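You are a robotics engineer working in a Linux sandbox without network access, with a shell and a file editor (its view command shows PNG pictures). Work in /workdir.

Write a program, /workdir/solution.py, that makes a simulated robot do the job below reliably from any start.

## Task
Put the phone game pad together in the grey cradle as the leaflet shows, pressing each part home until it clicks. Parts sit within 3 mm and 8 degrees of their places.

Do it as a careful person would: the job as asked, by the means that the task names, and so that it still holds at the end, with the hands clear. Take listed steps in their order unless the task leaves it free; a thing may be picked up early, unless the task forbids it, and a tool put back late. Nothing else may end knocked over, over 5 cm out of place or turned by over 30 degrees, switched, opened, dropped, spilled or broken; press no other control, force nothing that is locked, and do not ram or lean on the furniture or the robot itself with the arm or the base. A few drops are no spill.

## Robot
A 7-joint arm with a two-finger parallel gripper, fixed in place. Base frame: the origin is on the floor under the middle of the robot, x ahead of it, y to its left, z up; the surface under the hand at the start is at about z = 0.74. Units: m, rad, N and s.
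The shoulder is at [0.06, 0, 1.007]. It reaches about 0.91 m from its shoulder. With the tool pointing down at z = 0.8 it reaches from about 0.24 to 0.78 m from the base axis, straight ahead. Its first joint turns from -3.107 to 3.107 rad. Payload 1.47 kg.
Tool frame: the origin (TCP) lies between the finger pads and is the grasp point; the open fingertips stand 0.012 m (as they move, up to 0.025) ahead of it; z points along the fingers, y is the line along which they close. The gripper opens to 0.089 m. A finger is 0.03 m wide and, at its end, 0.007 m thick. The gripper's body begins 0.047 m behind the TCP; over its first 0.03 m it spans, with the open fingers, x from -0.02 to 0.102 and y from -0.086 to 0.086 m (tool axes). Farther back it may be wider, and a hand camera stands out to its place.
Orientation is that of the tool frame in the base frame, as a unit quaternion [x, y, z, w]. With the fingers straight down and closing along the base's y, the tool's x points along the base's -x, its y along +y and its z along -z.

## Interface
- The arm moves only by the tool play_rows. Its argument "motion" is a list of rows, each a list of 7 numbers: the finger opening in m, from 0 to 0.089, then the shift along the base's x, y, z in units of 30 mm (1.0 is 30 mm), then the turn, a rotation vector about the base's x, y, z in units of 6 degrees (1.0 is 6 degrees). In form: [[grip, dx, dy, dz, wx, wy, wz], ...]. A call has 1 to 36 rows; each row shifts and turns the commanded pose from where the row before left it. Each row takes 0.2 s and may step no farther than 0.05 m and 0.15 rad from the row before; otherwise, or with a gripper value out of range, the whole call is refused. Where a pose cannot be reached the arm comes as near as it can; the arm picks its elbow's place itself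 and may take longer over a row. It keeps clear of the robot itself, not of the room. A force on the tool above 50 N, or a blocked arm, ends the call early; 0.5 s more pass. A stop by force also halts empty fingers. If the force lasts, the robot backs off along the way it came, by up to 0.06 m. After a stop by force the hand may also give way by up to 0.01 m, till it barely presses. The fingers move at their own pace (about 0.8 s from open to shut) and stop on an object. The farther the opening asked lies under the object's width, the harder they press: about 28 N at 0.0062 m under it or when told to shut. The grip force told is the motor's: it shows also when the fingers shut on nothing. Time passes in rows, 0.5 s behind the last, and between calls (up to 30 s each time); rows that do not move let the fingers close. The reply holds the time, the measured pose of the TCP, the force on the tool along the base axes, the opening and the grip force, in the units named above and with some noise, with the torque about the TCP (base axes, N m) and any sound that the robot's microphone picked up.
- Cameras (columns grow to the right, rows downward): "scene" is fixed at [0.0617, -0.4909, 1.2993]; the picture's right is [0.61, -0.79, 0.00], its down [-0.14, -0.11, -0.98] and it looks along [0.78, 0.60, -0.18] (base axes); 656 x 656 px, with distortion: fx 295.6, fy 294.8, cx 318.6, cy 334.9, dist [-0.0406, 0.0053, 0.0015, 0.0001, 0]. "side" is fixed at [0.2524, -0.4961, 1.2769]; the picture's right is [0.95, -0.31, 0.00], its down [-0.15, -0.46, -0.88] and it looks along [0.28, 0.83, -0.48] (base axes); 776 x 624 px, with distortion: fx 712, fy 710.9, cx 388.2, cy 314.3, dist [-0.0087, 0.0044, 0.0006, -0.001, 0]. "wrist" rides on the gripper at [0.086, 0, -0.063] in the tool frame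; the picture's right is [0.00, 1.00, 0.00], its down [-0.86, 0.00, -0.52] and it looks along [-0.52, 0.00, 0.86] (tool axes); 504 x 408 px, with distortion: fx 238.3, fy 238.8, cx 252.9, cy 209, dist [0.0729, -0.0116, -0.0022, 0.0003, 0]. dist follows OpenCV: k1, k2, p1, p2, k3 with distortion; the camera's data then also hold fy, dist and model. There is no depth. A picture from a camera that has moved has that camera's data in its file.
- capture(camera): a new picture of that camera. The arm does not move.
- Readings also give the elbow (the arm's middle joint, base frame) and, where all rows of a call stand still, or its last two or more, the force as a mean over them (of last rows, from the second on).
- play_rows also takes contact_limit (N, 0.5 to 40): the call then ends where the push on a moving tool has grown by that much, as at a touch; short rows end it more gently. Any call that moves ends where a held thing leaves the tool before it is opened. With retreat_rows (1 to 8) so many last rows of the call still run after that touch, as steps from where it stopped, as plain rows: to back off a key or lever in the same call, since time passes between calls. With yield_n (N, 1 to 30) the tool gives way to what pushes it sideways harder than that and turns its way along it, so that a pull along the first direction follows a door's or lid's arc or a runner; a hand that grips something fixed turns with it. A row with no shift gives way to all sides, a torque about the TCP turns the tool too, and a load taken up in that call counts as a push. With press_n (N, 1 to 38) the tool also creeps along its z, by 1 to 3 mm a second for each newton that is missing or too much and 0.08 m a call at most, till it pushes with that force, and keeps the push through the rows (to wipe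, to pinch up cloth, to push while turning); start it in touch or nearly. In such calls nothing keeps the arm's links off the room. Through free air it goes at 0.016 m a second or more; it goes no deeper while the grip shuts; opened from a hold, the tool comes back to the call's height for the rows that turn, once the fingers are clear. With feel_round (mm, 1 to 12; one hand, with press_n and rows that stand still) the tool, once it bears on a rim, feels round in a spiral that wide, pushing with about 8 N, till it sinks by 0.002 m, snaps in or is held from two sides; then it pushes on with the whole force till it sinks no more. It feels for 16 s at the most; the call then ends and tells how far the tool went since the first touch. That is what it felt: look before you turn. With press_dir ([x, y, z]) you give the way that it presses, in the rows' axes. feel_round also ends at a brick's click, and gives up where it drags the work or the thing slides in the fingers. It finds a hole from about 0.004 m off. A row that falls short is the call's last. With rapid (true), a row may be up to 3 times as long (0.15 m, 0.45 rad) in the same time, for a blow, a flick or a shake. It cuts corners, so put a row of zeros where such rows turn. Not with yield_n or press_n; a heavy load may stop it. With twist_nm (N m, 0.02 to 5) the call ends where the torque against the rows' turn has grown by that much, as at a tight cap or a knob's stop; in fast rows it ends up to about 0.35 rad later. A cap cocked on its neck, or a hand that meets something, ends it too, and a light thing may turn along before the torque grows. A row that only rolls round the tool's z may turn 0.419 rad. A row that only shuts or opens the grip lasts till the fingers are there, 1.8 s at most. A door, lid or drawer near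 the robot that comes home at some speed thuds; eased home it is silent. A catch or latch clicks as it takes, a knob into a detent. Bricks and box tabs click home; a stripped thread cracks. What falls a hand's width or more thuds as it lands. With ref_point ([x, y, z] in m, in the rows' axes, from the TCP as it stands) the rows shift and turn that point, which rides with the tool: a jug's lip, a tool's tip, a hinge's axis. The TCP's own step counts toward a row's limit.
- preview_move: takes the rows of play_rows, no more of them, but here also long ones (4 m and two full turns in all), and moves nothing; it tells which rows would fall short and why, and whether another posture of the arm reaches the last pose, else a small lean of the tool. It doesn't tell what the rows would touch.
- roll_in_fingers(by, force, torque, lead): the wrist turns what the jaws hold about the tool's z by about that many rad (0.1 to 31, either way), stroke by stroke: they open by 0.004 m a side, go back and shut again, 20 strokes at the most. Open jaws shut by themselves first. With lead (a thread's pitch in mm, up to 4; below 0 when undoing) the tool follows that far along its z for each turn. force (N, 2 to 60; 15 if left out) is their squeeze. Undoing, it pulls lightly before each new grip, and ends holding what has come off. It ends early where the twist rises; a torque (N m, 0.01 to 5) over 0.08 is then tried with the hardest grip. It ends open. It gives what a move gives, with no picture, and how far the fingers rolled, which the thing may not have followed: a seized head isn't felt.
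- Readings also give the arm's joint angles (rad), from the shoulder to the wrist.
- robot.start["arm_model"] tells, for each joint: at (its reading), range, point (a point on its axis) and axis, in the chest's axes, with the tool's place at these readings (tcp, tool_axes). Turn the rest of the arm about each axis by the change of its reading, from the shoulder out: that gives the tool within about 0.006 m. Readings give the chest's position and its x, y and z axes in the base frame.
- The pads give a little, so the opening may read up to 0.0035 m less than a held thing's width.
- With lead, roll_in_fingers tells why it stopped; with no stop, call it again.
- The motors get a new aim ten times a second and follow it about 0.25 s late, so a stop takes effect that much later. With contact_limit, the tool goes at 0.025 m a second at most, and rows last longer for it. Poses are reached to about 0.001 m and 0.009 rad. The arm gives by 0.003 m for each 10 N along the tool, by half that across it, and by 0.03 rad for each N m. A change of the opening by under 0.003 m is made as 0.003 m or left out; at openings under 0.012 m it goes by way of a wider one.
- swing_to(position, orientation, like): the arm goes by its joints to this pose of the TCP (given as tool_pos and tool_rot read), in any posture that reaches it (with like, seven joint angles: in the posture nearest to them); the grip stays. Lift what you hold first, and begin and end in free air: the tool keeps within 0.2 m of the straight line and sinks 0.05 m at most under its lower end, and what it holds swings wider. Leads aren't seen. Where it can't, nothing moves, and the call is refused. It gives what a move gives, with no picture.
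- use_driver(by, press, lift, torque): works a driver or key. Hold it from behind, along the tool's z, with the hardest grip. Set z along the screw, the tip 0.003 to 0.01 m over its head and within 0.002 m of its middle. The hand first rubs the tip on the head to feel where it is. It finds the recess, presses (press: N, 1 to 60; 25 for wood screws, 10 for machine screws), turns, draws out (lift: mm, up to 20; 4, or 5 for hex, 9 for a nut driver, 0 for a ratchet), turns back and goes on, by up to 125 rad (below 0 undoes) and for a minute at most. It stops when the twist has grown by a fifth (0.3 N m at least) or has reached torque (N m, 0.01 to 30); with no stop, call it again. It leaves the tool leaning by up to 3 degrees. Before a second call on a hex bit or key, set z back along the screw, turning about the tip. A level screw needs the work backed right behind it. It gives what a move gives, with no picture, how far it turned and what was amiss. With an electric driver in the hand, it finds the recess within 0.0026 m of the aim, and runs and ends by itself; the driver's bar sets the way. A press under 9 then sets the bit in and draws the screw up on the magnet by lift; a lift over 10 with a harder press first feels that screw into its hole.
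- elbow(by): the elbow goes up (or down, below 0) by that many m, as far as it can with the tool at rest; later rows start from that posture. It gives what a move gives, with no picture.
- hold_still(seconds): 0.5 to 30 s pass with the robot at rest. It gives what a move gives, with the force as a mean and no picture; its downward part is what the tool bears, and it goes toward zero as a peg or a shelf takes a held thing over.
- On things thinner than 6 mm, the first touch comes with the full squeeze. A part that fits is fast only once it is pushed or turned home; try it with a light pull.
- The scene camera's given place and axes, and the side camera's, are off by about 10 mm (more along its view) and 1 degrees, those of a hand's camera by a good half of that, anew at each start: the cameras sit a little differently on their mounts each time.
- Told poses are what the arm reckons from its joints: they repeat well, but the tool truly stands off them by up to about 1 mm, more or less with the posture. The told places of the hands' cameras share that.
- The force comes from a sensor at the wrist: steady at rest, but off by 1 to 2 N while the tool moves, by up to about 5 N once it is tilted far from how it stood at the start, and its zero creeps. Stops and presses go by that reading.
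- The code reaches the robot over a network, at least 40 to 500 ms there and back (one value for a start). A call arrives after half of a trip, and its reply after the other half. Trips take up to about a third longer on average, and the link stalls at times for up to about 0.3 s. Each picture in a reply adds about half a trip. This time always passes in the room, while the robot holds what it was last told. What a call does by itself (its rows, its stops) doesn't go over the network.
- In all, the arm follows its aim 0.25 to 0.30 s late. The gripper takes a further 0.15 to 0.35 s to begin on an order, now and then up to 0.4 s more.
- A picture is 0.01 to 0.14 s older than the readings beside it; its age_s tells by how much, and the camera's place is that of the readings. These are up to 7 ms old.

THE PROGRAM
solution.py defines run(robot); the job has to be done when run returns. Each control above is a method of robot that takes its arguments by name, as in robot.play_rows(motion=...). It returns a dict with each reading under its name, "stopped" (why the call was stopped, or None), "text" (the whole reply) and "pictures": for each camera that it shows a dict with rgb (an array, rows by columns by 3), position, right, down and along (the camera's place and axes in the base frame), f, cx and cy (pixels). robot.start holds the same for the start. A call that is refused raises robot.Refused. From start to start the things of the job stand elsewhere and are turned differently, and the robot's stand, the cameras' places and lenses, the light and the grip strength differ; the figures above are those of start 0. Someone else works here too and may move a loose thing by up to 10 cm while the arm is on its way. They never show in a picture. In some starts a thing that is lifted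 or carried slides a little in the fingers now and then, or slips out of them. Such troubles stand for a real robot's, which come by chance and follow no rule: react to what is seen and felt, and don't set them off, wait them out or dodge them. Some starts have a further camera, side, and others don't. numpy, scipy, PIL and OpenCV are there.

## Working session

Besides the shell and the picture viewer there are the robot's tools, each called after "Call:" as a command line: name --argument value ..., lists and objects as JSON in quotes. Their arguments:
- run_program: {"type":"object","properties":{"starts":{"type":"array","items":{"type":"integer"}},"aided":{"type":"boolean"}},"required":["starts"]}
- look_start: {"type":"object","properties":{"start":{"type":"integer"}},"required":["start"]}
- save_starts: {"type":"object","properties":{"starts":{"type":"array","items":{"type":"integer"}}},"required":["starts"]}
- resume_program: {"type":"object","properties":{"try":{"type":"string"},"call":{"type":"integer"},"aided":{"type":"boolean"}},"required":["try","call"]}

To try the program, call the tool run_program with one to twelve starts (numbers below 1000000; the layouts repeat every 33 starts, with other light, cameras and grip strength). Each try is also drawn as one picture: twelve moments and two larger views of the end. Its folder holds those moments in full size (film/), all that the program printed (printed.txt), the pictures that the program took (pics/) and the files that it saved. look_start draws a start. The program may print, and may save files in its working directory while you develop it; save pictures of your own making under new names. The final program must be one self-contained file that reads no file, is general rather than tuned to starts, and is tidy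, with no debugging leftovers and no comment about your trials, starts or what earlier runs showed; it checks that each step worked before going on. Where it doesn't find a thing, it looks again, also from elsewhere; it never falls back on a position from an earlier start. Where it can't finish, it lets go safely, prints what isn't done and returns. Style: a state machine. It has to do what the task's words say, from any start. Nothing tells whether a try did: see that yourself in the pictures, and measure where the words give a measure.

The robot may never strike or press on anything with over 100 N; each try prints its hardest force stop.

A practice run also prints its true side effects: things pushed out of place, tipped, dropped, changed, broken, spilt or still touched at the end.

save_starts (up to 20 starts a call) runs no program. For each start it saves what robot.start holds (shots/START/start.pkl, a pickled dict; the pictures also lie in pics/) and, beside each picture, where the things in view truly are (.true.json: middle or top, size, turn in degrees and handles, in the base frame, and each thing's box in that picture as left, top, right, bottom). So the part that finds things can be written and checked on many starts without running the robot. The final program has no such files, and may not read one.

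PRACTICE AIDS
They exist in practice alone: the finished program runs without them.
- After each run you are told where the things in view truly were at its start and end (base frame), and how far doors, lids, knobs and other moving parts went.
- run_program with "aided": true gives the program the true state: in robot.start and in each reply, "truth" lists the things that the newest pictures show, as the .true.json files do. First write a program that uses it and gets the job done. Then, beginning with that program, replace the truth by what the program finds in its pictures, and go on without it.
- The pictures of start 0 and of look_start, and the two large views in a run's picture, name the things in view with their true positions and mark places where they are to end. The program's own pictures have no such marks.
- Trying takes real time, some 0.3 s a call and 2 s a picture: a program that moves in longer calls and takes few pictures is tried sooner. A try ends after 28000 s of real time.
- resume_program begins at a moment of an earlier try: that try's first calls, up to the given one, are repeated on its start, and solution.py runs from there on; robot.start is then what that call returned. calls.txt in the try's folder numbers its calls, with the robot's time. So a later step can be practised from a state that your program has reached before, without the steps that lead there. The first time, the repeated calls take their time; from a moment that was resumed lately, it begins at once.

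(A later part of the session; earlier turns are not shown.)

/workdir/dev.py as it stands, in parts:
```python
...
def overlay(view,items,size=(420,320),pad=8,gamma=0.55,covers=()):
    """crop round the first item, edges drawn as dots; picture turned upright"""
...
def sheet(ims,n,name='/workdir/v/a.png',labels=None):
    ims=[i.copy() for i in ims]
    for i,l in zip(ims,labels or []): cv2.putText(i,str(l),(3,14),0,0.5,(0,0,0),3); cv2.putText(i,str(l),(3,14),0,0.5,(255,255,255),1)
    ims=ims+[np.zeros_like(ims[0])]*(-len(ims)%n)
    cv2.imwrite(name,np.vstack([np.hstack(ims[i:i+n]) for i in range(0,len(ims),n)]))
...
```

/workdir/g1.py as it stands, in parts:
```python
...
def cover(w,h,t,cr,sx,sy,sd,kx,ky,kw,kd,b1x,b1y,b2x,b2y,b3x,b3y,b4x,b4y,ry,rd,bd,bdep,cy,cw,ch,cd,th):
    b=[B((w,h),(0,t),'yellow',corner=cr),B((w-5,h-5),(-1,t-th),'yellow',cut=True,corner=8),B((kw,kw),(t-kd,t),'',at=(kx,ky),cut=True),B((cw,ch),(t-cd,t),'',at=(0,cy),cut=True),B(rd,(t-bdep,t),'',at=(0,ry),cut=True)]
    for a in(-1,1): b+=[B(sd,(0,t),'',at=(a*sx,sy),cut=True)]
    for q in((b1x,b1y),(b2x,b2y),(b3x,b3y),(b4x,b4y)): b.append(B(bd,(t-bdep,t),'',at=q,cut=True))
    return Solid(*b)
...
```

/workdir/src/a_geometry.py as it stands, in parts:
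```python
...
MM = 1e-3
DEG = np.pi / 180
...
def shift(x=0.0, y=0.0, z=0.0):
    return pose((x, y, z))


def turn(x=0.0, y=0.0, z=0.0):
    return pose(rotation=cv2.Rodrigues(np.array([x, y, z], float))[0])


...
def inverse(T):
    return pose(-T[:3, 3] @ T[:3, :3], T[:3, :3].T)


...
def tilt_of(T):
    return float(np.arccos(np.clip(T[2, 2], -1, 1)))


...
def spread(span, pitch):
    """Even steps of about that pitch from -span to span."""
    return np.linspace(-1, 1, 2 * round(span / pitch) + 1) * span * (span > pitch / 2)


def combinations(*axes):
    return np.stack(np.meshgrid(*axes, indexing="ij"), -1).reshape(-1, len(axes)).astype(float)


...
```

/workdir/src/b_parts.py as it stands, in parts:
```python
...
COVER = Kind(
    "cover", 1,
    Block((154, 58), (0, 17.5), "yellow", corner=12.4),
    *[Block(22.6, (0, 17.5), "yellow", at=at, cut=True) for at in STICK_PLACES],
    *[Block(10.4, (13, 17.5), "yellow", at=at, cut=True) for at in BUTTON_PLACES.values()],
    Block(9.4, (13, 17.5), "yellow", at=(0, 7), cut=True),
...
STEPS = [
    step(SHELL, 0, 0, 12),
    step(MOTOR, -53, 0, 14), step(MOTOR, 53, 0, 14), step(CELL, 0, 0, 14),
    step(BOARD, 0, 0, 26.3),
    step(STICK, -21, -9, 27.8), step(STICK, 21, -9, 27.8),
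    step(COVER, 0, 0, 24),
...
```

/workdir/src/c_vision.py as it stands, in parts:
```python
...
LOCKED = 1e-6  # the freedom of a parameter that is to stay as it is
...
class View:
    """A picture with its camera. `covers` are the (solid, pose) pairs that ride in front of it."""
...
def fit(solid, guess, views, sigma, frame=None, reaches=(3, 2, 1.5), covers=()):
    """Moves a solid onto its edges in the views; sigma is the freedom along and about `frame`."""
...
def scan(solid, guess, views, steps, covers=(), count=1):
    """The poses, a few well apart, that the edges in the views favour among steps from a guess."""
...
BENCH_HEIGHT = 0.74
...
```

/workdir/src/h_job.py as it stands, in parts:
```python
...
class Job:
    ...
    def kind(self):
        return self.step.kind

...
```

```bash
cd /workdir; grep -B3 -A2 "passed its limit" runs/0[123]*/trace.txt | cut -c1-230; sed -n 60,118p src/h_job.py | head -0; python - <<'EOF'
L=[l.split() for l in open('runs/033_start462473/calls.txt')]
print(' '.join(f'{l[0]}:{l[1]}:{l[3][:3]}' for l in L[64:102]))
EOF
```

```text
runs/018_start34/trace.txt-[514 t1186]     {}  F [0.4 0.2 3.8] w 0.03  
runs/018_start34/trace.txt-[515 t1186] CARRY 16 phone clip
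runs/018_start34/trace.txt-[517 t1193]   swing [-0.3  1.1  0.4  2.   1.4  0.5  0.8] held
runs/018_start34/trace.txt:[517 t1193]     {}  F [ 1.1 -0.9  6.5] w 0.0308 the force on the tool passed its limit at 50 N (the readings are from  
runs/018_start34/trace.txt:[517 t1193]   !! Setback('the force on the tool passed its limit at 50 N (the readings are from after the stop); the commanded pose is now the measured one')
runs/018_start34/trace.txt-[517 t1193] RECOVER 16 phone clip
runs/018_start34/trace.txt-[517 t1193] CARRY 16 phone clip
--
runs/018_start52/trace.txt-[478 t1106]     {} [-1.7 -1.9 69. ] F [-0.3  0.   0.1] w 0.0223  
runs/018_start52/trace.txt-[478 t1106] ADVANCE 14 thumb cap
runs/018_start52/trace.txt-[478 t1106] LOCATE 15 thumb cap
runs/018_start52/trace.txt:[482 t1117]     {}  F [-0.3 -1.5  3.8] w 0.0895 stopped in row 11: the force on the tool passed its limit at 51 N (the 
runs/018_start52/trace.txt:[482 t1117]   !! Setback('stopped in row 11: the force on the tool passed its limit at 51 N (the readings are from after the stop); the commanded pose is now the measu
runs/018_start52/trace.txt-[482 t1117] RECOVER 15 thumb cap
runs/018_start52/trace.txt-[482 t1117] LOCATE 15 thumb cap
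--
runs/018_start56/trace.txt-[173 t442]     {}  F [-0.1  0.5 -0.5] w 0.0888  
runs/018_start56/trace.txt-[174 t444]     {'contact_limit': 8}  F [-0.3  0.8 -0.3] w 0.0888  
runs/018_start56/trace.txt-[175 t445]     {'contact_limit': 4}  F [ 0.1 -0.3  2.2] w 0.0888  
runs/018_start56/trace.txt:[176 t447]     {}  F [-0.7  0.7  0.7] w 0.0 stopped in row 1: the force on the tool passed its limit at 50 N (the  
runs/018_start56/trace.txt-[177 t449]     {}  F [-2.  -6.7  2.5] w 0.0536  
runs/018_start56/trace.txt-[178 t450]     {}  F [ 0.1 -0.  -0.5] w 0.0528  
65:180.8:pla 66:181.0:cap 67:192.0:pla 68:193.2:pla 69:193.4:cap 70:195.3:pla 71:196.9:pla 72:198.6:pla 73:200.8:pla 74:203.1:pla 75:204.3:pla 76:204.5:cap 77:205.9:pla 78:209.1:pla 79:210.8:pla 80:213.1:pla 81:214.6:pla 82:215.6:pla 83:218.1:pla 84:218.3:cap 85:221.4:pla 86:223.8:pla 87:224.1:cap 88:241.6:pla 89:241.8:cap 90:245.8:pla 91:246.0:cap 92:257.4:pla 93:257.6:cap 94:259.1:pla 95:260.6:pla 96:262.2:pla 97:263.8:pla 98:266.5:pla 99:269.1:pla 100:270.2:pla 101:270.5:cap 102:271.8:pla
```

```bash
cd /workdir; ls runs/033_start234178/pics/*wrist.png | tail -12; python - <<'EOF'
import cv2,glob,numpy as np
fs=sorted(glob.glob('runs/033_start234178/pics/*wrist.png'))[-16:]
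ims=[]
for f in fs:
    im=cv2.imread(f)[::-1,::-1]; im=(255*(im/255.)**0.7).astype(np.uint8).copy(); cv2.putText(im,f.split('/')[-1][:3],(5,20),0,0.7,(255,255,255),2); ims.append(im)
cv2.imwrite('v/a.png',np.vstack([np.hstack(ims[i:i+4]) for i in (0,4,8,12)]))
EOF
cmp solution.py runs/033_start234178/solution.py && cmp solution.py bak/final_0316.py && echo same; head -22 solution.py; grep -n -i "trial\|start [0-9]\|debug\|run 0\|TODO\|earlier" solution.py; grep -c "no click was heard" runs/033*/printed.txt | cut -d: -f2 | tr '\n' ' '
```

```text
runs/033_start234178/pics/624_wrist.png
runs/033_start234178/pics/627_wrist.png
runs/033_start234178/pics/629_wrist.png
runs/033_start234178/pics/636_wrist.png
runs/033_start234178/pics/647_wrist.png
runs/033_start234178/pics/650_wrist.png
runs/033_start234178/pics/653_wrist.png
runs/033_start234178/pics/662_wrist.png
runs/033_start234178/pics/672_wrist.png
runs/033_start234178/pics/675_wrist.png
runs/033_start234178/pics/679_wrist.png
runs/033_start234178/pics/687_wrist.png
same
"""Assembles the phone game pad in its cradle, in the order of the leaflet.

Every part has a small solid model. The hand camera is calibrated on the cradle, parts are
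found by colour and placed by fitting their model's edges to the pictures, grasps are chosen
against a model of the bench, and a state machine picks, seats and checks one part at a time.
Models and seats are given in mm; everything else is in m, rad and N.
"""
import itertools
from collections import namedtuple
from enum import Enum, auto
from functools import cached_property

import cv2
import numpy as np
from scipy.ndimage import maximum_filter1d
from scipy.spatial.transform import Rotation

MM = 1e-3
DEG = np.pi / 180
UP = np.array([0.0, 0.0, 1.0])


0 0 0 0 0 0 0 0 0 0 0 0 
```

View /workdir/v/a.png

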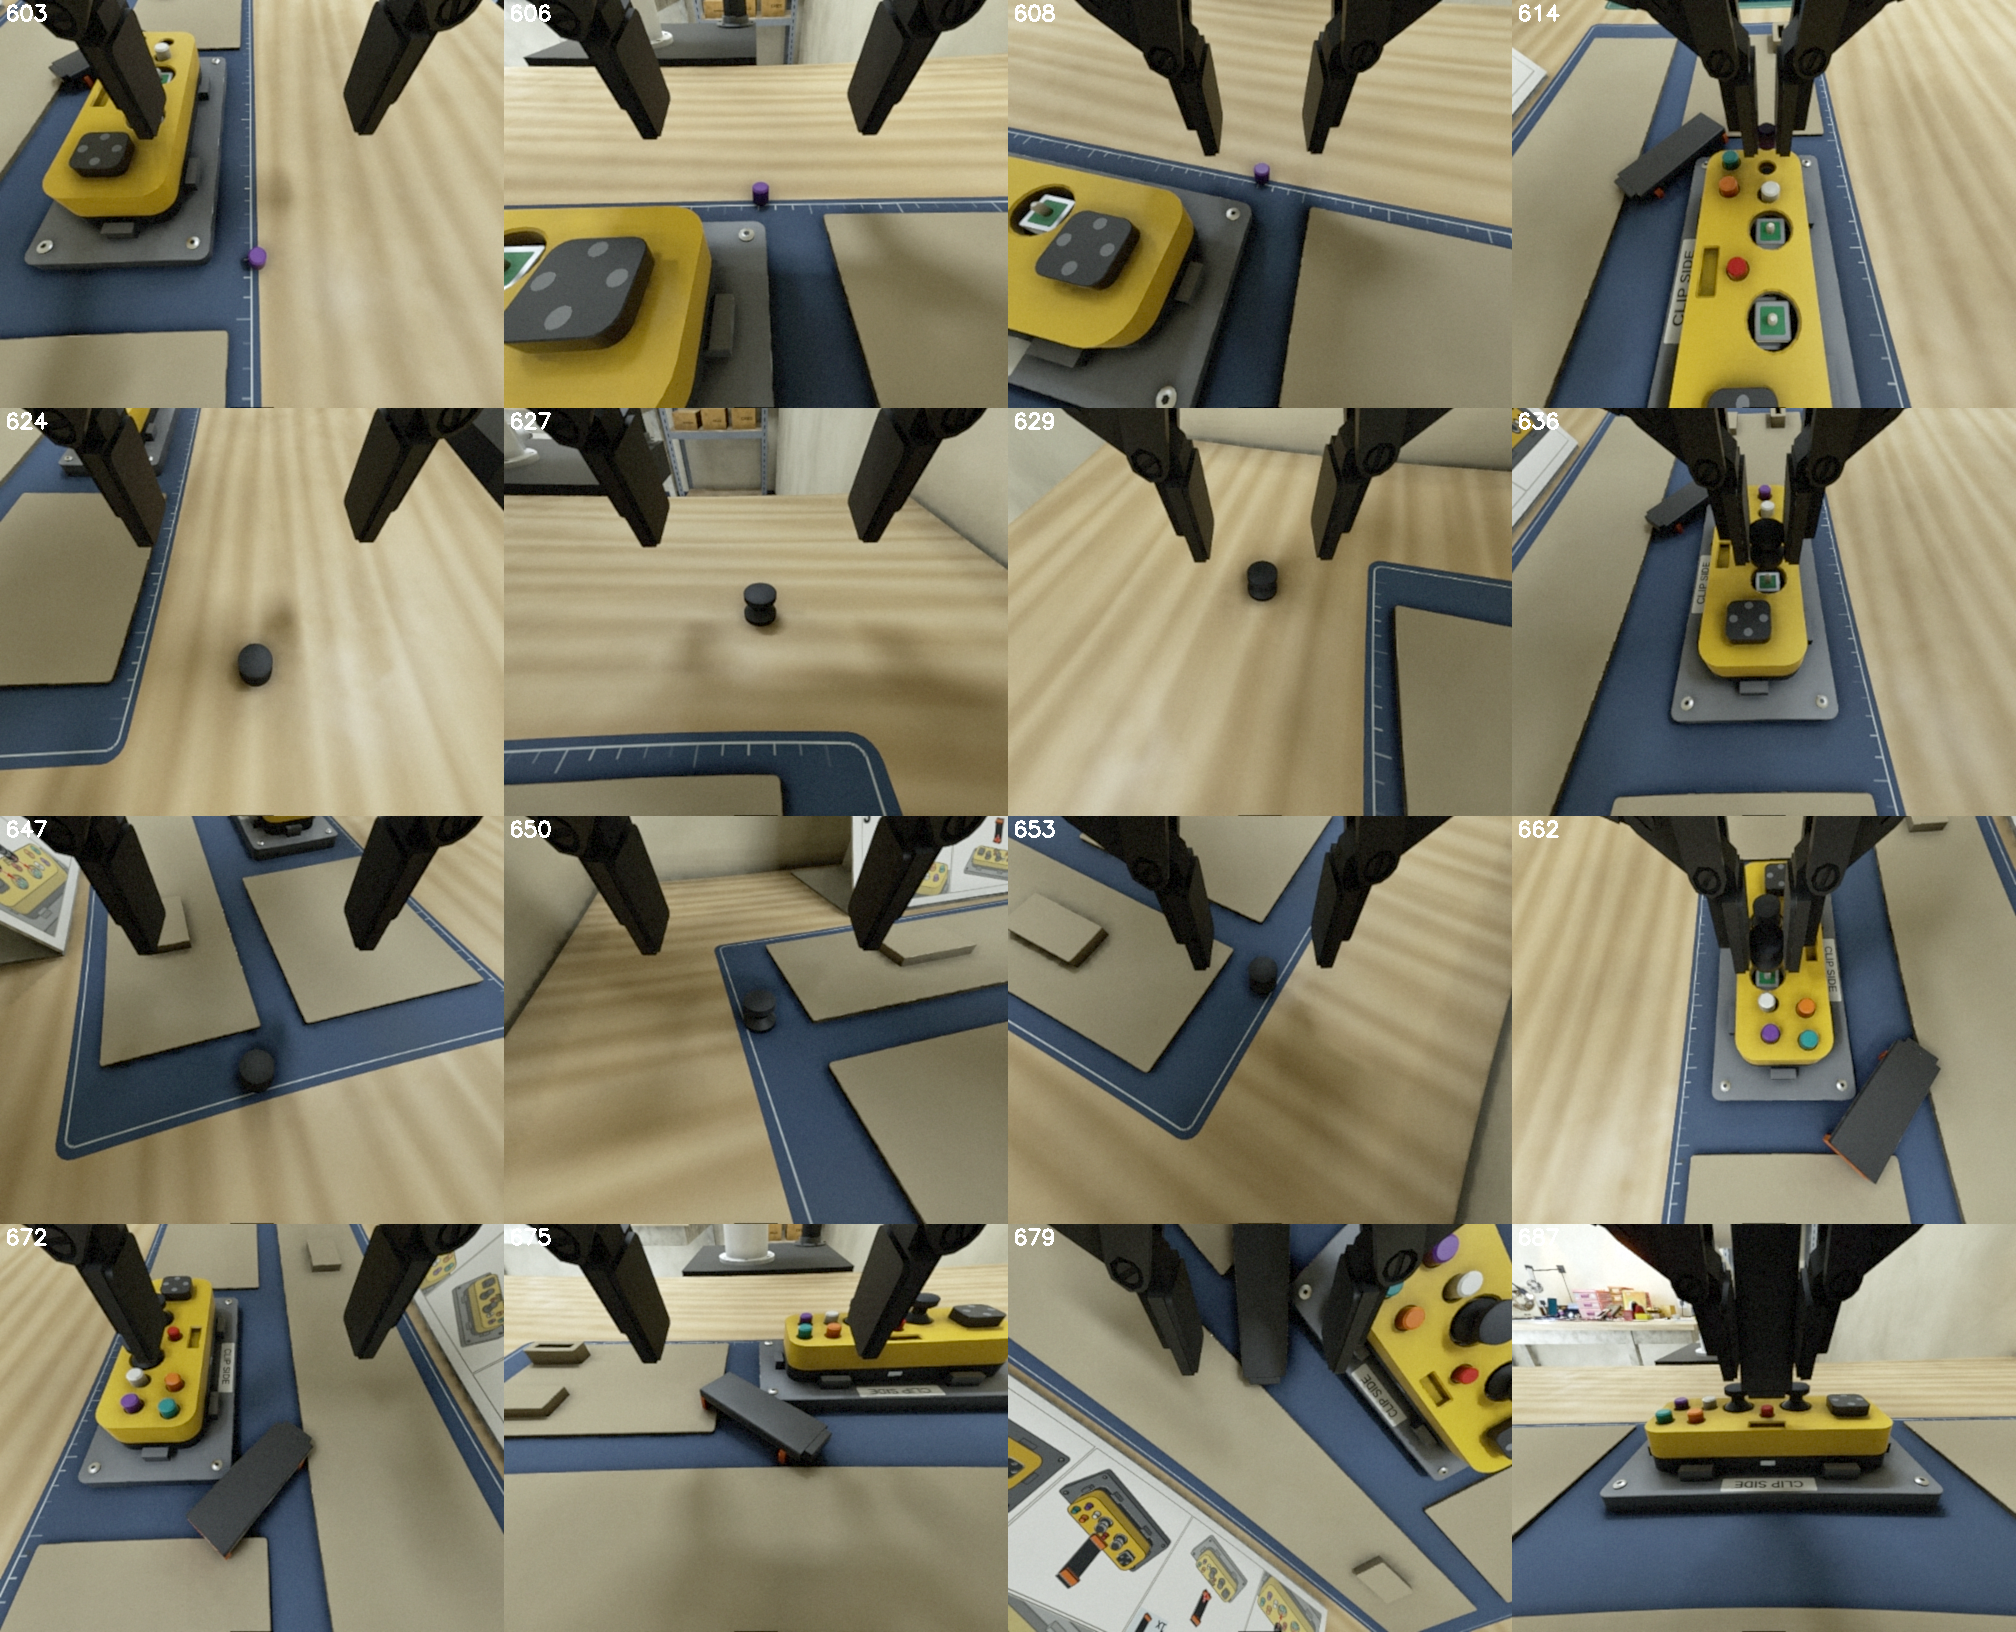

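```bash
cd /workdir; python - <<'EOF'
import cv2,numpy as np
ims=[]
for n,(x,y) in {614:(258,190),662:(255,186),672:(135,153),675:(325,95),679:(462,58),687:(197,178)}.items():
    im=cv2.imread(f'runs/033_start234178/pics/{n}_wrist.png')[::-1,::-1]; im=np.pad(im,((40,40),(40,40),(0,0)))
    c=im[y:y+80,x:x+80]; c=cv2.resize((255*(c/255.)**0.7).astype(np.uint8),None,fx=6,fy=6,interpolation=cv2.INTER_CUBIC); cv2.putText(c,str(n),(5,20),0,0.7,(255,255,255),2); ims.append(c)
cv2.imwrite('v/a.png',np.vstack([np.hstack(ims[:3]),np.hstack(ims[3:])]))
EOF
sed -n '/^def button/,/^BUTTONS/p' src/b_parts.py; grep -n -A6 "^BUTTONS" src/b_parts.py
```

```text
def button(colour, width, height, bevel=0.8):
    paint = "pale" if colour == "white" else colour
    return Kind(colour + " button", 0,
                Block(width, (bevel, height - bevel), paint),
                Block(width - 2 * bevel, (0, bevel), paint, top=width),
                Block(width, (height - bevel, height), paint, top=width - 2 * bevel),
                spacing=1.0, rests=(UPRIGHT, ON_FRONT))


CRADLE = Kind(
    "cradle", 1,
    Block((196, 96), (0, 11.8), "grey", corner=6),
    Block((56.2, 11.4), (11.8, 11.95), "white", at=(0, 41.05)),
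    *[Block(6.4, (11.8, 12.6), "white", at=at) for at in corners(89.5, 39)],
    *[Block((20, 8), (11.8, 18.2), "grey", at=at) for at in corners(44, 33.5)],
    *[Block((20, 8), (18.2, 20), "grey", at=at, top=(20, 6.2), skew=(0, np.copysign(0.9, at[1])))
      for at in corners(44, 33.5)],
    *[Block((8, 16), (11.8, 18.2), "grey", at=at) for at in mirrored(81.5, 0)],
    *[Block((8, 16), (18.2, 20), "grey", at=at, top=(6.2, 16), skew=(np.copysign(0.9, at[0]), 0))
      for at in mirrored(81.5, 0)],
    spacing=3)
HOLDER = Kind(
    "clip holder", 2,
    Block((42, 19.2), (0, 13), "any", corner=2),
    Block((30.4, 7.4), (13, 13.05), "black"),
    floors=(4,))
LEAFLET = Kind(
    "leaflet", 1,
    *[Block((108, 102), (-2, 0), "any", at=(x, y)) for x in (-162, -54, 54, 162) for y in (51, 153, 255)],
    spacing=20)
BUMP = Kind("bump", 2, Block((44, 18), (-30, 0.5), "any"), spacing=20)  # stands for what a finger has met
SHELL = Kind(
    "shell", 1,
    Block((154, 58), (0, 11.5), "black", corner=12.5),
    Block((150, 53.5), (11.5, 13), "black", corner=10.5),
    Block((147, 50), (4.5, 13), "black", corner=8.5, cut=True),
    Block((50.8, 32.6), (2, 4.5), "black", cut=True),
    *[Block((14.8, 24.6), (2, 4.5), "black", at=at, cut=True) for at in mirrored(53, 0)],
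    *[Block(7, (4.5, 14.3), "black", at=at) for at in mirrored(38, 11) + mirrored(38, -13)],
    *[Block(4, (14.3, 17.5), "white", at=at) for at in mirrored(38, 11)],
    *[Block(4, (17.5, 20), "white", at=at, top=1.5) for at in mirrored(38, 11)],
    spacing=2)
MOTOR = Kind(
    "motor", 2,
    Block((13.8, 23.8), (0, 10.6), "black", corner=1.5),
    Block((9, 12), (10.6, 10.7), "white"),
    *[Block((9, 3.3), (10.6, 10.7), "yellow", at=(0, y)) for y in (-9, 9)],
    rests=(UPRIGHT, ON_END, ON_FRONT, UPSIDE_DOWN))
CELL = Kind(
    "cell", 2,
    Block((50, 32), (0, 6.8), "pale"),
    *[Block((6.4, 32), (6.8, 6.9), "yellow", at=at) for at in mirrored(21.8, 0)],
    spacing=2, floors=(0, 4, 12), drop=1.5, release=1.6)
BOARD = Kind(
    "board", 1,
    Block((128, 42), (0, 1.5), "blue", corner=8),
    Block((10, 10), (1.5, 1.8), "black", at=(0, 12)),
    *[Block((SOCKET, SOCKET), (1.5, 4.5), "white", at=at) for at in STICK_PLACES],
    *[Block((15.7, 15.7), (1.5, 4.5), "white", at=at, cut=True) for at in STICK_PLACES],
    *[Block(6.2, (1.5, 1.6), "yellow", at=at)
      for at in ((-54, 4), (46, 13), (56, 11), (42, -8), (58, -8), (0, 2))],
    spacing=2, floors=(0, 4, 12), drop=4.5)
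STICK = Kind(
    "stick module", 4,
    Block((14.8, 14.8), (0, 10), "pale"),
    Block((11, 11), (10, 10.1), "green"),
    Block(4, (10, 16), "pale"),
    rests=(UPRIGHT, ON_FRONT))
COVER = Kind(
    "cover", 1,
    Block((154, 58), (0, 17.5), "yellow", corner=12.4),
    *[Block(22.6, (0, 17.5), "yellow", at=at, cut=True) for at in STICK_PLACES],
    *[Block(10.4, (13, 17.5), "yellow", at=at, cut=True) for at in BUTTON_PLACES.values()],
    Block(9.4, (13, 17.5), "yellow", at=(0, 7), cut=True),
    Block((12.4, 12.4), (13, 17.5), "yellow", at=(-53.3, 1.8), cut=True),
    Block((22.6, 7), (13, 17.5), "yellow", at=(0, 21), cut=True),
    spacing=2)
KEY = Kind(
    "steering key", 4,
    Block((23.8, 23.8), (5.6, 12.7), "black", corner=5),
    Block((11, 11), (0, 5.6), "black"),
    *[Block(4.5, (12.7, 12.8), "grey", at=at) for at in ((8, 0), (-8, 0), (0, 8), (0, -8))],
    rests=(UPRIGHT, turn(x=40 * DEG), UPSIDE_DOWN))
CAP = Kind(
    "thumb cap", 0,
    Block(18.8, (14, 18), "black"),
    Block(10, (11.5, 14), "black", top=18.8),
    Block(10, (9, 11.5), "black"),
    Block(19.9, (2, 9), "black", top=10),
    Block(19.9, (0, 2), "black"),
    rests=(UPRIGHT, ON_FRONT, UPSIDE_DOWN))
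CLIP = Kind(
    "phone clip", 1,
    Block((29.8, 5.8), (5.2, 88), "black"),
    Block((22, 5.4), (0, 5.2), "black"),
    *[Block((28.6, 11.5), z, "orange", at=(0, -8.65)) for z in ((13.9, 18.3), (83.6, 88))],
    spacing=2, rests=(ON_FRONT, ON_BACK, ON_END, inverse(ON_END)))
RED_BUTTON = button("red", 8.8, 11.1)
BUTTONS = {paint: button(paint, 10, 11.9) for paint in BUTTON_PLACES}
151:BUTTONS = {paint: button(paint, 10, 11.9) for paint in BUTTON_PLACES}
152-LARGE = [SHELL, BOARD, COVER]
153-TWO_ENDED = [RED_BUTTON, *BUTTONS.values()]  # they look alike either way up, but click only one way
154-
155-Step = namedtuple("Step", "kind seat")
156-
157-
```

View /workdir/v/a.png

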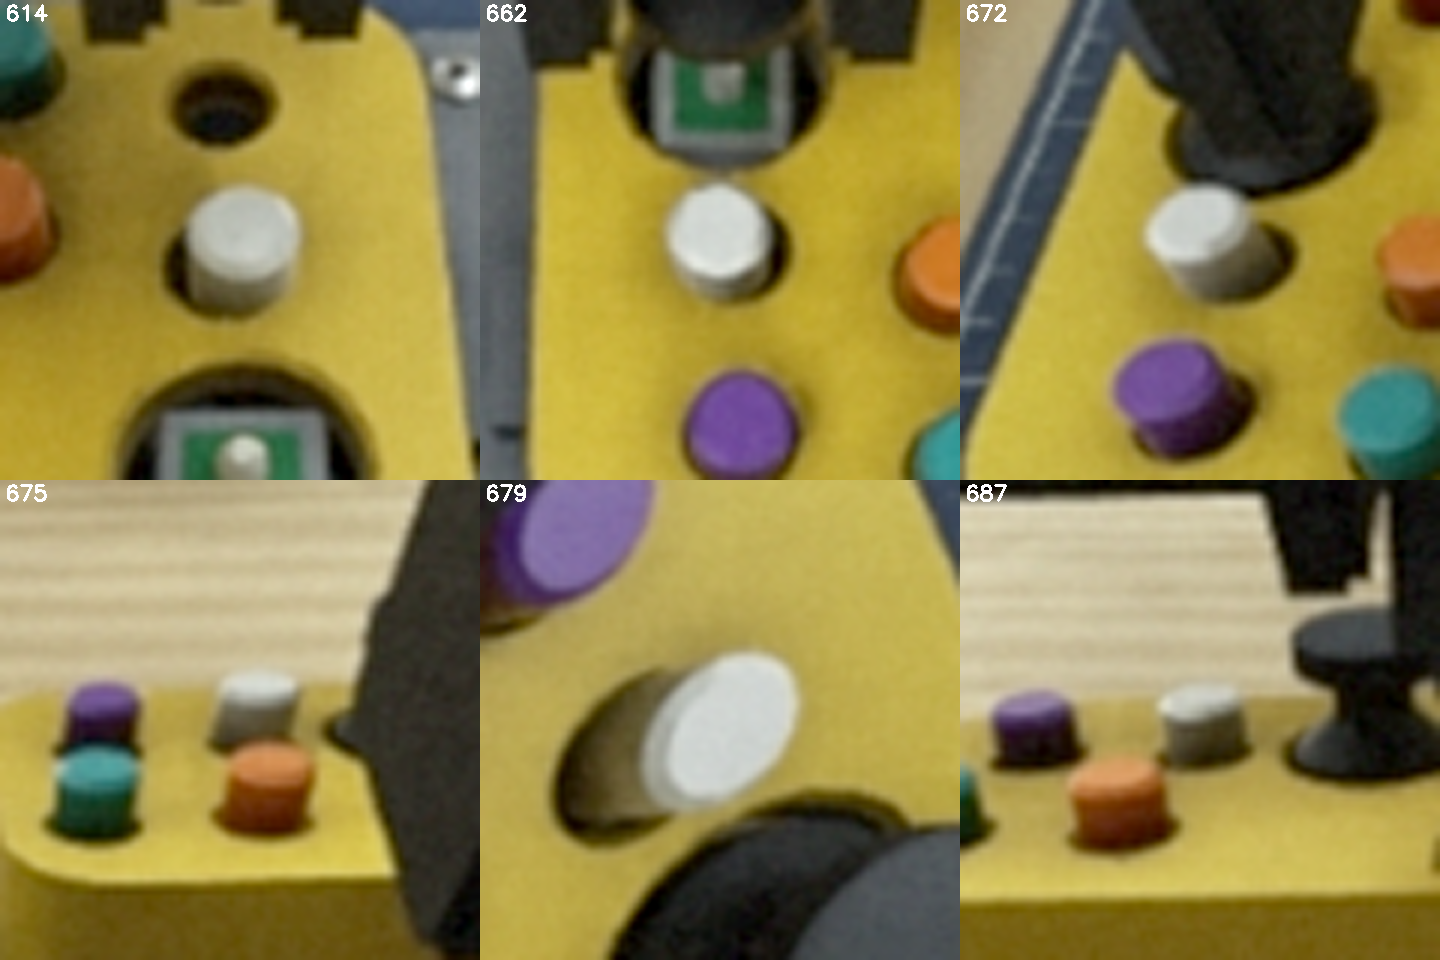

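```bash
cd /workdir; cat runs/033_start234178/pics/662_wrist.json | head -c 900; echo; sed -n '/^class View/,/^def scan/p' src/c_vision.py; sed -n '/^STEPS/,$p' src/b_parts.py; grep -n "BUTTON_PLACES =" -A2 src/b_parts.py
```

```text
{"position": [0.5398, 0.0293, 0.9173], "right": [-1.0, -0.0014, 0.001], "down": [-0.0009, 0.9439, 0.3303], "along": [-0.0014, 0.3303, -0.9439], "f": 238.3, "cx": 252.9, "cy": 209.0, "fy": 238.8, "dist": [0.0729, -0.0116, -0.0022, 0.0003, 0], "model": "radial", "age_s": 0.085}
class View:
    """A picture with its camera. `covers` are the (solid, pose) pairs that ride in front of it."""

    def __init__(self, picture, covers=()):
        self.rgb = np.asarray(picture["rgb"], np.float32)
        self.focus = np.array([picture["f"], picture.get("fy", picture["f"])])
        self.middle = np.array([picture["cx"], picture["cy"]])
        self.dist = np.array(picture.get("dist", np.zeros(5)), float)
        axes = np.array([picture[name] for name in ("right", "down", "along")], float).T
        self.pose = pose(picture["position"], Rotation.from_matrix(axes).as_matrix())
        self.covers = list(covers)

    @property
    def eye(self):
        return self.pose[:3, 3]

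    def project(self, points, camera=None):
        local = apply(inverse(self.pose if camera is None else camera), points)
        depth = np.maximum(local[..., 2], np.hypot(local[..., 0], local[..., 1]) / 1.8 + 1e-6)
        x, y = local[..., 0] / depth, local[..., 1] / depth
        k1, k2, p1, p2, k3 = self.dist
        r2 = x * x + y * y
        gain = 1 + r2 * (k1 + r2 * (k2 + r2 * k3)) + 2 * (p1 * y + p2 * x)
        return np.stack([x * gain + p2 * r2, y * gain + p1 * r2], -1) * self.focus + self.middle

    def shows(self, pixels, border=3):
        size = np.array(self.rgb.shape[1::-1])
        return np.all((pixels > border) & (pixels < size - 1 - border), -1)

    def hides(self, points, covers=()):
        hidden = np.zeros(len(points), bool)
        rays, ranges = unit(points - self.eye), np.linalg.norm(points - self.eye, axis=1)
        for solid, T in self.covers + list(covers):
            centre = apply(T, solid.centre) - self.eye
            near = centre @ centre - (rays @ centre) ** 2 < solid.radius ** 2
            if near.any():
                depths = solid.cast(apply(inverse(T), self.eye), rays[near] @ T[:3, :3])[0]
                hidden[near] |= depths < ranges[near] - 0.5 * MM
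        return hidden

    def outline(self, solid, T, border, covers):
        """Points on the solid's edges that show, their pixels, the ways along them and how many count."""
        edges = solid.edges(apply(inverse(T), self.eye), 0.8 / self.focus[0])
        points = apply(T, edges.points)
        pixels = self.project(points)
        across = edges.across @ T[:3, :3].T * 0.4 * MM
        hidden = self.hides(np.vstack([points + across, points - across]), covers)
        seen = self.shows(pixels, border) & ~hidden.reshape(2, -1).any(0)
        ahead = self.project(apply(T, edges.points + 0.1 * MM * edges.tangents))
        return edges.points[seen], pixels[seen], unit(ahead - pixels)[seen], max(seen.sum(), 0.4 * len(seen))

    @cached_property
    def structure(self):
        """The products of the picture's slopes, summed over the colours."""
        gx, gy = (cv2.Sobel(self.rgb, cv2.CV_32F, *order, scale=0.22) for order in ((1, 0), (0, 1)))
        return np.dstack([(gx * gx).sum(2), (gx * gy).sum(2), (gy * gy).sum(2)])

    def contrast(self, solid, T, steps, covers):
        """The share of the solid's edges that the picture has, after each small step about its middle."""
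        local, pixels, along, expected = self.outline(solid, T, 6, covers)
        if not len(local):
            return np.zeros(len(steps))
        some = slice(None, None, 1 + len(local) // 150)
        flow = np.array([self.project(apply(about_middle(solid, T, nudge(1e-4 * way)), local[some])) - pixels[some]
                         for way in np.eye(6)], np.float32) / 1e-4
        tx, ty = along[some].T.astype(np.float32)
        shares = []
        for batch in np.array_split(steps.astype(np.float32), 1 + len(steps) // 2000):
            xx, xy, yy = cv2.split(sample(self.structure, pixels[some] + np.tensordot(batch, flow, 1)))
            lengthwise = np.abs(xx * tx ** 2 + 2 * xy * tx * ty + yy * ty ** 2)
            strength = (np.sqrt(np.abs(xx + yy - lengthwise)) - np.sqrt(lengthwise)).clip(0)
            shares.append((strength / (strength + 12)).mean(1))
        return np.concatenate(shares) * len(local) / expected

    def match(self, solid, T, reach, covers=()):
        """Looks for the solid's edges up to `reach` pixels from where pose T puts them."""
        local, pixels, along, expected = self.outline(solid, T, reach + 3, covers)
        if not len(local):
            return Matches(local, pixels, along, np.zeros(0), expected)
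        normals = along[:, ::-1] * (-1, 1)
        offsets = np.arange(-reach - 1, reach + 1.1, 0.25)
        line = pixels[:, None] + offsets[:, None] * normals[:, None]
        profile = sum(cv2.remap(self.rgb, (line + k * along[:, None]).astype(np.float32), None,
                                cv2.INTER_CUBIC) for k in (-1, 0, 1)) / 3
        step = np.linalg.norm(profile[:, 6:] - profile[:, :-6], axis=2)
        offsets = offsets[4:-4]
        peaks = (step[:, 1:-1] > step[:, :-2]) & (step[:, 1:-1] >= step[:, 2:])
        merit = peaks * step[:, 1:-1] * np.exp(-0.85 * (offsets / reach) ** 2)
        best = merit.argmax(1)
        before, top, after = (step[np.arange(len(best)), best + k] for k in range(3))
        offset = offsets[best] + 0.125 * (before - after) / np.minimum(before - 2 * top + after, -1e-6)
        found = merit.max(1) > 5
        return Matches(local[found], (pixels + offset[:, None] * normals)[found], normals[found],
                       np.minimum(1, top[found] / 30), expected)

    def misfit(self, matches, T, camera=None):
        pixels = self.project(apply(T, matches.points), camera)
        return np.sum((pixels - matches.pixels) * matches.normals, 1)


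def fit(solid, guess, views, sigma, frame=None, reaches=(3, 2, 1.5), covers=()):
    """Moves a solid onto its edges in the views; sigma is the freedom along and about `frame`."""
    frame = shift(*apply(guess, solid.centre)) if frame is None else frame
    local = inverse(frame) @ guess

    def residuals(x):
        T = frame @ nudge(x) @ local
        return (np.concatenate([view.misfit(m, T) for view, m in zip(views, matches)]),
                np.concatenate([m.weights for m in matches]))

    x = np.zeros(6)
    for reach in reaches:
        matches = [view.match(solid, frame @ nudge(x) @ local, reach, covers) for view in views]
        x = solve(residuals, x, sigma)
    misfits, weights = residuals(x)
    support = np.sum(weights * (np.abs(misfits) < 0.8)) / max(1, sum(m.expected for m in matches))
    return Fit(frame @ nudge(x) @ local, float(support))


def scan(solid, guess, views, steps, covers=(), count=1):
STEPS = [
    step(SHELL, 0, 0, 12),
    step(MOTOR, -53, 0, 14), step(MOTOR, 53, 0, 14), step(CELL, 0, 0, 14),
    step(BOARD, 0, 0, 26.3),
    step(STICK, -21, -9, 27.8), step(STICK, 21, -9, 27.8),
    step(COVER, 0, 0, 24),
    step(RED_BUTTON, 0, 7, 37), step(KEY, -53.6, 2, 37),
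    *[step(BUTTONS[paint], *at, 37) for paint, at in BUTTON_PLACES.items()],
    step(CAP, -21, -9, 39), step(CAP, 21, -9, 39),
    step(CLIP, 0, 21, 37),
]

WIDEST = 0.089


def fingertip(opening):
    """How far the fingertips stand ahead of the TCP; the linkage advances them as they close."""
    return np.sqrt(0.055 ** 2 - (opening / 2 - 0.009) ** 2) - 0.03004


def fingers(opening):
    """The two fingers in the tool frame."""
    tip, half = fingertip(opening) / MM, opening / 2 / MM
    return Solid(*[Block((width, outer - inner), (tip - back, tip - front), "any",
                         at=(0, side * (half + (inner + outer) / 2)))
                   for side in (-1, 1)
                   for width, inner, outer, front, back in ((31, -0.3, 7.5, -0.4, 39),
                                                            (26, 7, 15, 8, 39),
                                                            (38, 2, 50, 38, 75))],
                 spacing=50)
17:BUTTON_PLACES = {"orange": (46, 14), "teal": (66, 14), "white": (42, -8), "purple": (62, -8)}
18-
19-UPRIGHT, UPSIDE_DOWN = np.eye(4), turn(x=np.pi)
```

```bash
cd /workdir; cat > t62.py <<'EOF'
"""true tilts at the end of aided runs"""
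import pickle,glob,sys
for d in sorted(glob.glob('runs/02[4589]*')+glob.glob('runs/031*')):
    try: log,sn,st=pickle.load(open(d+'/log.pkl','rb'))
    except Exception as e: continue
    last={}
    for e in log:
        for t in e['reply'].get('truth') or []:
            if t['centre'][2]>0.757: last[(t['name'],round(t['centre'][0]/0.02) if 'butt' not in t['name'] else 0,round(t['centre'][1]/0.02) if 'butt' not in t['name'] else 0)]=(e['n'],t.get('tilt'))
    N=log[-1]['n']
    print(d[5:],[(k[0],v[1]) for k,v in last.items() if v[0]>N-25 and v[1] and v[1]>=2],flush=True)
EOF
python t62.py
```

```text
024_start198 []
024_start200 []
024_start202 []
024_start206 []
024_start207 []
024_start212 []
024_start217 []
024_start225 []
024_start229 []
025_start232 []
025_start234 []
025_start236 []
025_start237 []
025_start241 []
025_start242 []
025_start243 [('phone clip', 65)]
025_start244 []
025_start246 []
025_start248 []
028_start282 []
028_start284 []
028_start285 []
028_start286 []
028_start287 []
028_start289 []
028_start292 []
028_start293 []
028_start294 [('pad shell', 3), ('rumble motor', 3), ('pouch cell', 3), ('rumble motor', 3)]
028_start296 []
029_start294 []
031_start177488 []
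031_start393677 []
031_start45846 []
031_start469372 []
031_start499721 []
031_start524451 []
031_start726460 []
031_start759424 []
031_start857298 []
031_start883084 []
031_start888151 []
031_start933406 []
```

```bash
cd /workdir; cat > t63.py <<'EOF'
"""tilt of the buttons in an unaided run's pictures: t63.py RUN x y yaw n..."""
exec(open('data.py').read())
import sys,json
from scipy.optimize import minimize
run=sys.argv[1]; pad=shift(float(sys.argv[2]),float(sys.argv[3]),BENCH_HEIGHT)@turn(z=float(sys.argv[4])*DEG)
V=[]; cover=pad@STEPS[7].seat
for n in sys.argv[5:]:
    d=json.load(open(f'runs/{run}/pics/{n}_wrist.json')); d['rgb']=cv2.imread(f'runs/{run}/pics/{n}_wrist.png')[:,:,::-1]
    v=View(d); v.n=n; sp=spread(12*MM,1.5*MM)
    T=scan(COVER.solid,cover,[v],combinations(sp,sp,sp,0,0,0))[0].pose
    f=fit(COVER.solid,T,[v],[5*MM]*3+[0.02]*3,reaches=(4,3,2,1.5)); v.pose=cover@inverse(f.pose)@v.pose; V.append(v); print(n,round(f.support,2))
ims=[]
for s in STEPS[10:14]:
    T=pad@s.seat; sp=spread(2.5*MM,0.5*MM); tl=spread(0.25,0.05)
    vs=[v for v in V if not(s.kind.name.startswith('purple') and v.n=='614')]
    cv=[(COVER.solid,cover)]
    T=scan(s.kind.solid,T,vs,combinations(sp,sp,spread(MM,0.5*MM),tl,tl,0),cv)[0].pose
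    f=fit(s.kind.solid,T,vs,[2*MM]*3+[0.3,0.3,LOCKED],reaches=(2,1.5,1.5),covers=cv); o=inverse(pad@s.seat)@f.pose
    print(s.kind.name,'foot',(o[:3,3]*1000).round(1),'tilt',round(tilt_of(o)/DEG,1),o[:2,2].round(2),round(f.support,2))
    if s.kind.name.startswith('white'): ims=[overlay(v,[(s.kind.solid,f.pose)],pad=10,covers=cv) for v in V]
sheet(ims,3)
EOF
python t63.py 033_start234178 0.55 0.12 -90 614 662 672 675 679 687; python - <<'EOF'
L=[l.split() for l in open('/workdir/runs/033_start234178/calls.txt')]
t=0;out=[]
for n,tt,_,name,*r in L:
    d=float(tt)-t;t=float(tt)
    if int(n)>385: out.append(f'\n[{n} t{t:.0f}] cap' if name=='capture' else f'{d:.1f}' if name=='play_rows' else f'{name}:{d:.1f}')
s=' '.join(out).split('\n')
print('\n'.join(x for x in s if len(x.split())>6 ))
EOF
ls runs/033_start234178/pics/*wrist.png | sed 's/.*\///; s/_wrist.png//' | tail -60 | tr '\n' ' '
```

```text
614 0.66
662 0.4
672 0.6
675 0.66
679 0.39
687 0.69
orange button foot [-0.6 -0.3 -0.3] tilt 7.3 [0.13 0.02] 0.59
teal button foot [-1.4 -1.2 -0.5] tilt 10.6 [0.13 0.13] 0.65
white button foot [-0.8 -1.5 -0. ] tilt 8.0 [ 0.14 -0.01] 0.65
purple button foot [-1.  -0.1 -0.6] tilt 5.7 [0.1 0. ] 0.67
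3.0 1.7 1.6 2.1 1.2 0.9 4.8 
[398 t862] cap 1.5 1.4 1.5 1.5 2.6 4.0 2.5 
[437 t931] cap 9.3 2.4 elbow:1.3 1.0 
[442 t945] cap 1.6 1.4 1.4 1.3 3.3 3.3 
[449 t957] cap 1.3 2.7 1.7 1.6 1.7 1.6 2.1 0.8 3.4 3.3 1.0 
[461 t979] cap 2.9 1.2 1.0 3.5 
[472 t1028] cap 1.3 1.4 1.5 1.4 3.2 3.1 2.9 2.8 1.1 
[482 t1047] cap 2.7 1.1 1.8 1.3 0.8 3.6 
[489 t1058] cap 2.8 2.3 elbow:1.0 1.0 
[494 t1066] cap elbow:6.8 2.3 2.3 1.0 
[499 t1078] cap 1.6 1.4 1.6 1.3 3.6 1.0 
[506 t1089] cap 2.6 1.1 2.3 1.2 0.9 3.5 elbow:1.0 1.1 
[515 t1102] cap elbow:1.6 2.3 elbow:0.9 2.3 elbow:1.5 1.1 
[524 t1118] cap 1.4 1.4 1.5 1.2 3.4 
[530 t1127] cap 1.2 2.9 1.7 1.7 2.0 1.3 0.8 2.7 
[542 t1147] cap 3.3 2.3 1.8 3.4 1.6 2.1 0.8 3.4 
[556 t1176] cap 1.5 1.5 1.4 1.5 3.3 
[562 t1185] cap 1.2 3.4 1.7 1.6 2.1 1.3 1.0 4.3 
[576 t1216] cap 1.6 1.3 1.7 1.5 3.4 3.2 
[583 t1228] cap 1.2 2.6 1.7 1.6 1.7 1.7 2.0 1.3 0.8 4.3 
[600 t1264] cap 2.4 1.4 1.6 1.5 2.7 2.7 1.1 
[608 t1277] cap 1.1 2.7 1.6 1.7 1.7 2.0 1.7 0.8 2.9 
[625 t1314] cap 1.6 1.4 1.4 1.5 3.0 2.6 2.7 
[633 t1328] cap 1.2 2.5 1.7 1.7 1.6 2.1 1.3 1.0 1.1
377 380 394 397 399 407 417 420 422 430 439 442 444 452 455 457 459 461 463 465 467 471 475 477 479 481 485 490 497 510 515 518 521 532 539 544 549 557 566 573 575 581 591 594 603 606 608 614 624 627 629 636 647 650 653 662 672 675 679 687 
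```

View /workdir/v/a.png

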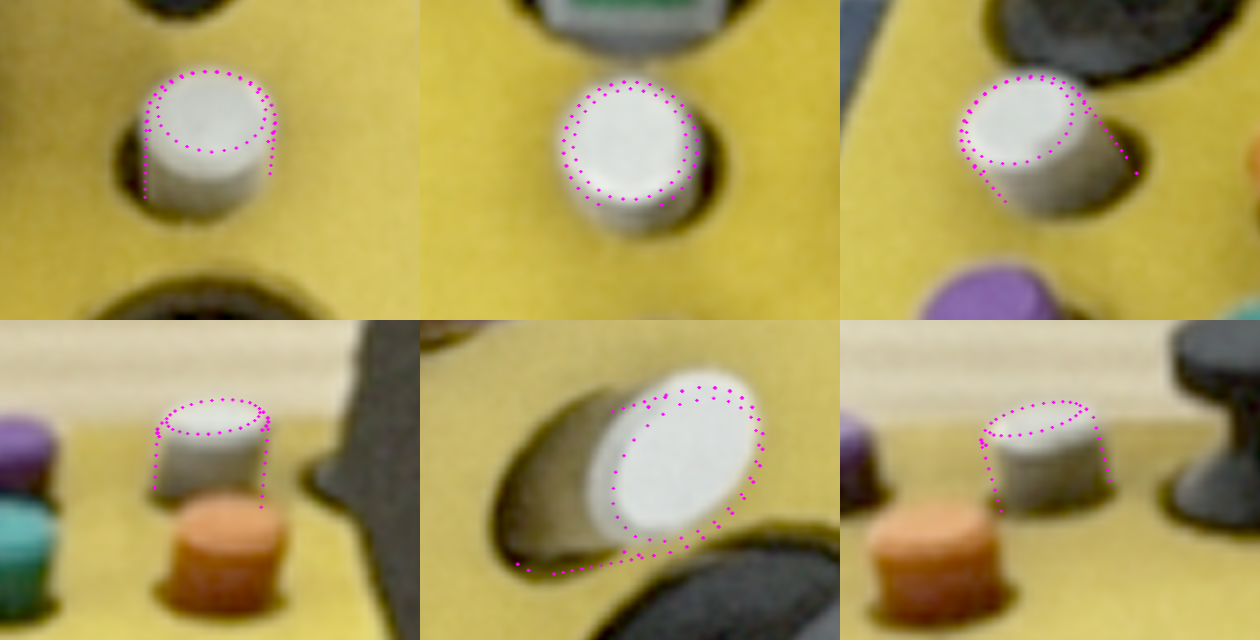

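```bash
cd /workdir; tail -1 runs/033_start234178/calls.txt; cat > solution.py <<'EOF'
def run(robot):
    reply = robot.capture(camera="wrist")
    for thing in reply.get("truth") or []:
        print(thing["name"], thing["centre"], "tilt", thing.get("tilt"))
EOF
```

```text
642 1342.3 s play_rows
```

Call:
resume_program --try "033_start234178" --call 642 --aided true

```text
start 234178: the program ran to its end; ended at 1342 s after 1 calls; force stops 0; side effects: none; picture: runs/034_start234178/film.png
truly, at the start (base frame, m): pad shell middle [0.676, 0.163, 0.754], turned 29.0 degrees; pouch cell middle [0.59, -0.148, 0.756], turned -86.0 degrees; rumble motor middle [0.362, -0.045, 0.745], turned -86.0 degrees; rumble motor middle [0.56, -0.228, 0.745], turned 112.0 degrees; pad circuit board middle [0.7, 0.305, 0.754], turned -87.0 degrees; stick module middle [0.422, -0.28, 0.748], turned 110.0 degrees; stick module middle [0.42, -0.115, 0.748], turned 21.0 degrees; pad cover middle [0.419, 0.126, 0.749], turned 87.0 degrees; steering key middle [0.483, 0.315, 0.746], turned 103.0 degrees; red button middle [0.544, -0.052, 0.749], turned -179.0 degrees; orange button middle [0.455, 0.261, 0.746], turned 165.0 degrees; teal button middle [0.489, 0.155, 0.746], turned -146.0 degrees; purple button middle [0.476, 0.216, 0.746], turned -170.0 degrees; white button middle [0.409, 0.486, 0.746], turned 112.0 degrees; thumb cap middle [0.661, 0.45, 0.749], turned -98.0 degrees; thumb cap middle [0.408, 0.421, 0.749], turned -88.0 degrees
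truly, at the end (base frame, m): pad shell middle [0.55, 0.12, 0.762], turned -90.0 degrees; pouch cell middle [0.55, 0.12, 0.758], turned -90.0 degrees; rumble motor middle [0.55, 0.173, 0.76], turned -90.0 degrees; rumble motor middle [0.55, 0.067, 0.76], turned -91.0 degrees; pad circuit board middle [0.55, 0.12, 0.769], turned -90.0 degrees; stick module middle [0.541, 0.141, 0.777], turned 90.0 degrees; stick module middle [0.541, 0.099, 0.777], turned -1.0 degrees; pad cover middle [0.55, 0.12, 0.773], turned -90.0 degrees; steering key middle [0.552, 0.174, 0.784], turned 90.0 degrees; red button middle [0.557, 0.12, 0.783], turned 137.0 degrees; orange button middle [0.564, 0.074, 0.783], turned 60.0 degrees; teal button middle [0.564, 0.054, 0.783], turned -56.0 degrees; purple button middle [0.542, 0.058, 0.783], turned -95.0 degrees; white button middle [0.54, 0.078, 0.783], turned 66.0 degrees; thumb cap middle [0.541, 0.099, 0.788], turned 142.0 degrees; thumb cap middle [0.541, 0.141, 0.788], turned 77.0 degrees
pad shell [0.55, 0.12, 0.762] tilt 0
pouch cell [0.55, 0.12, 0.758] tilt 0
rumble motor [0.55, 0.173, 0.76] tilt 0
rumble motor [0.55, 0.067, 0.76] tilt 0
pad circuit board [0.55, 0.12, 0.769] tilt 0
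stick module [0.541, 0.141, 0.777] tilt 0
stick module [0.541, 0.099, 0.777] tilt 0
pad cover [0.55, 0.12, 0.773] tilt 0
steering key [0.552, 0.174, 0.784] tilt 0
red button [0.557, 0.12, 0.783] tilt 0
orange button [0.564, 0.074, 0.783] tilt 0
teal button [0.564, 0.054, 0.783] tilt 0
purple button [0.542, 0.058, 0.783] tilt 0
white button [0.54, 0.078, 0.783] tilt 0
thumb cap [0.541, 0.099, 0.788] tilt 0
thumb cap [0.541, 0.141, 0.788] tilt 0
```

```bash
cd /workdir; cp bak/final_0316.py solution.py; cmp solution.py runs/033_start234178/solution.py && echo restored; python -c "import solution; print(solution.run)"; rm -rf __pycache__; wc -l solution.py
```

```text
restored
<function run at 0x7f152149ae80>
2199 solution.py
```

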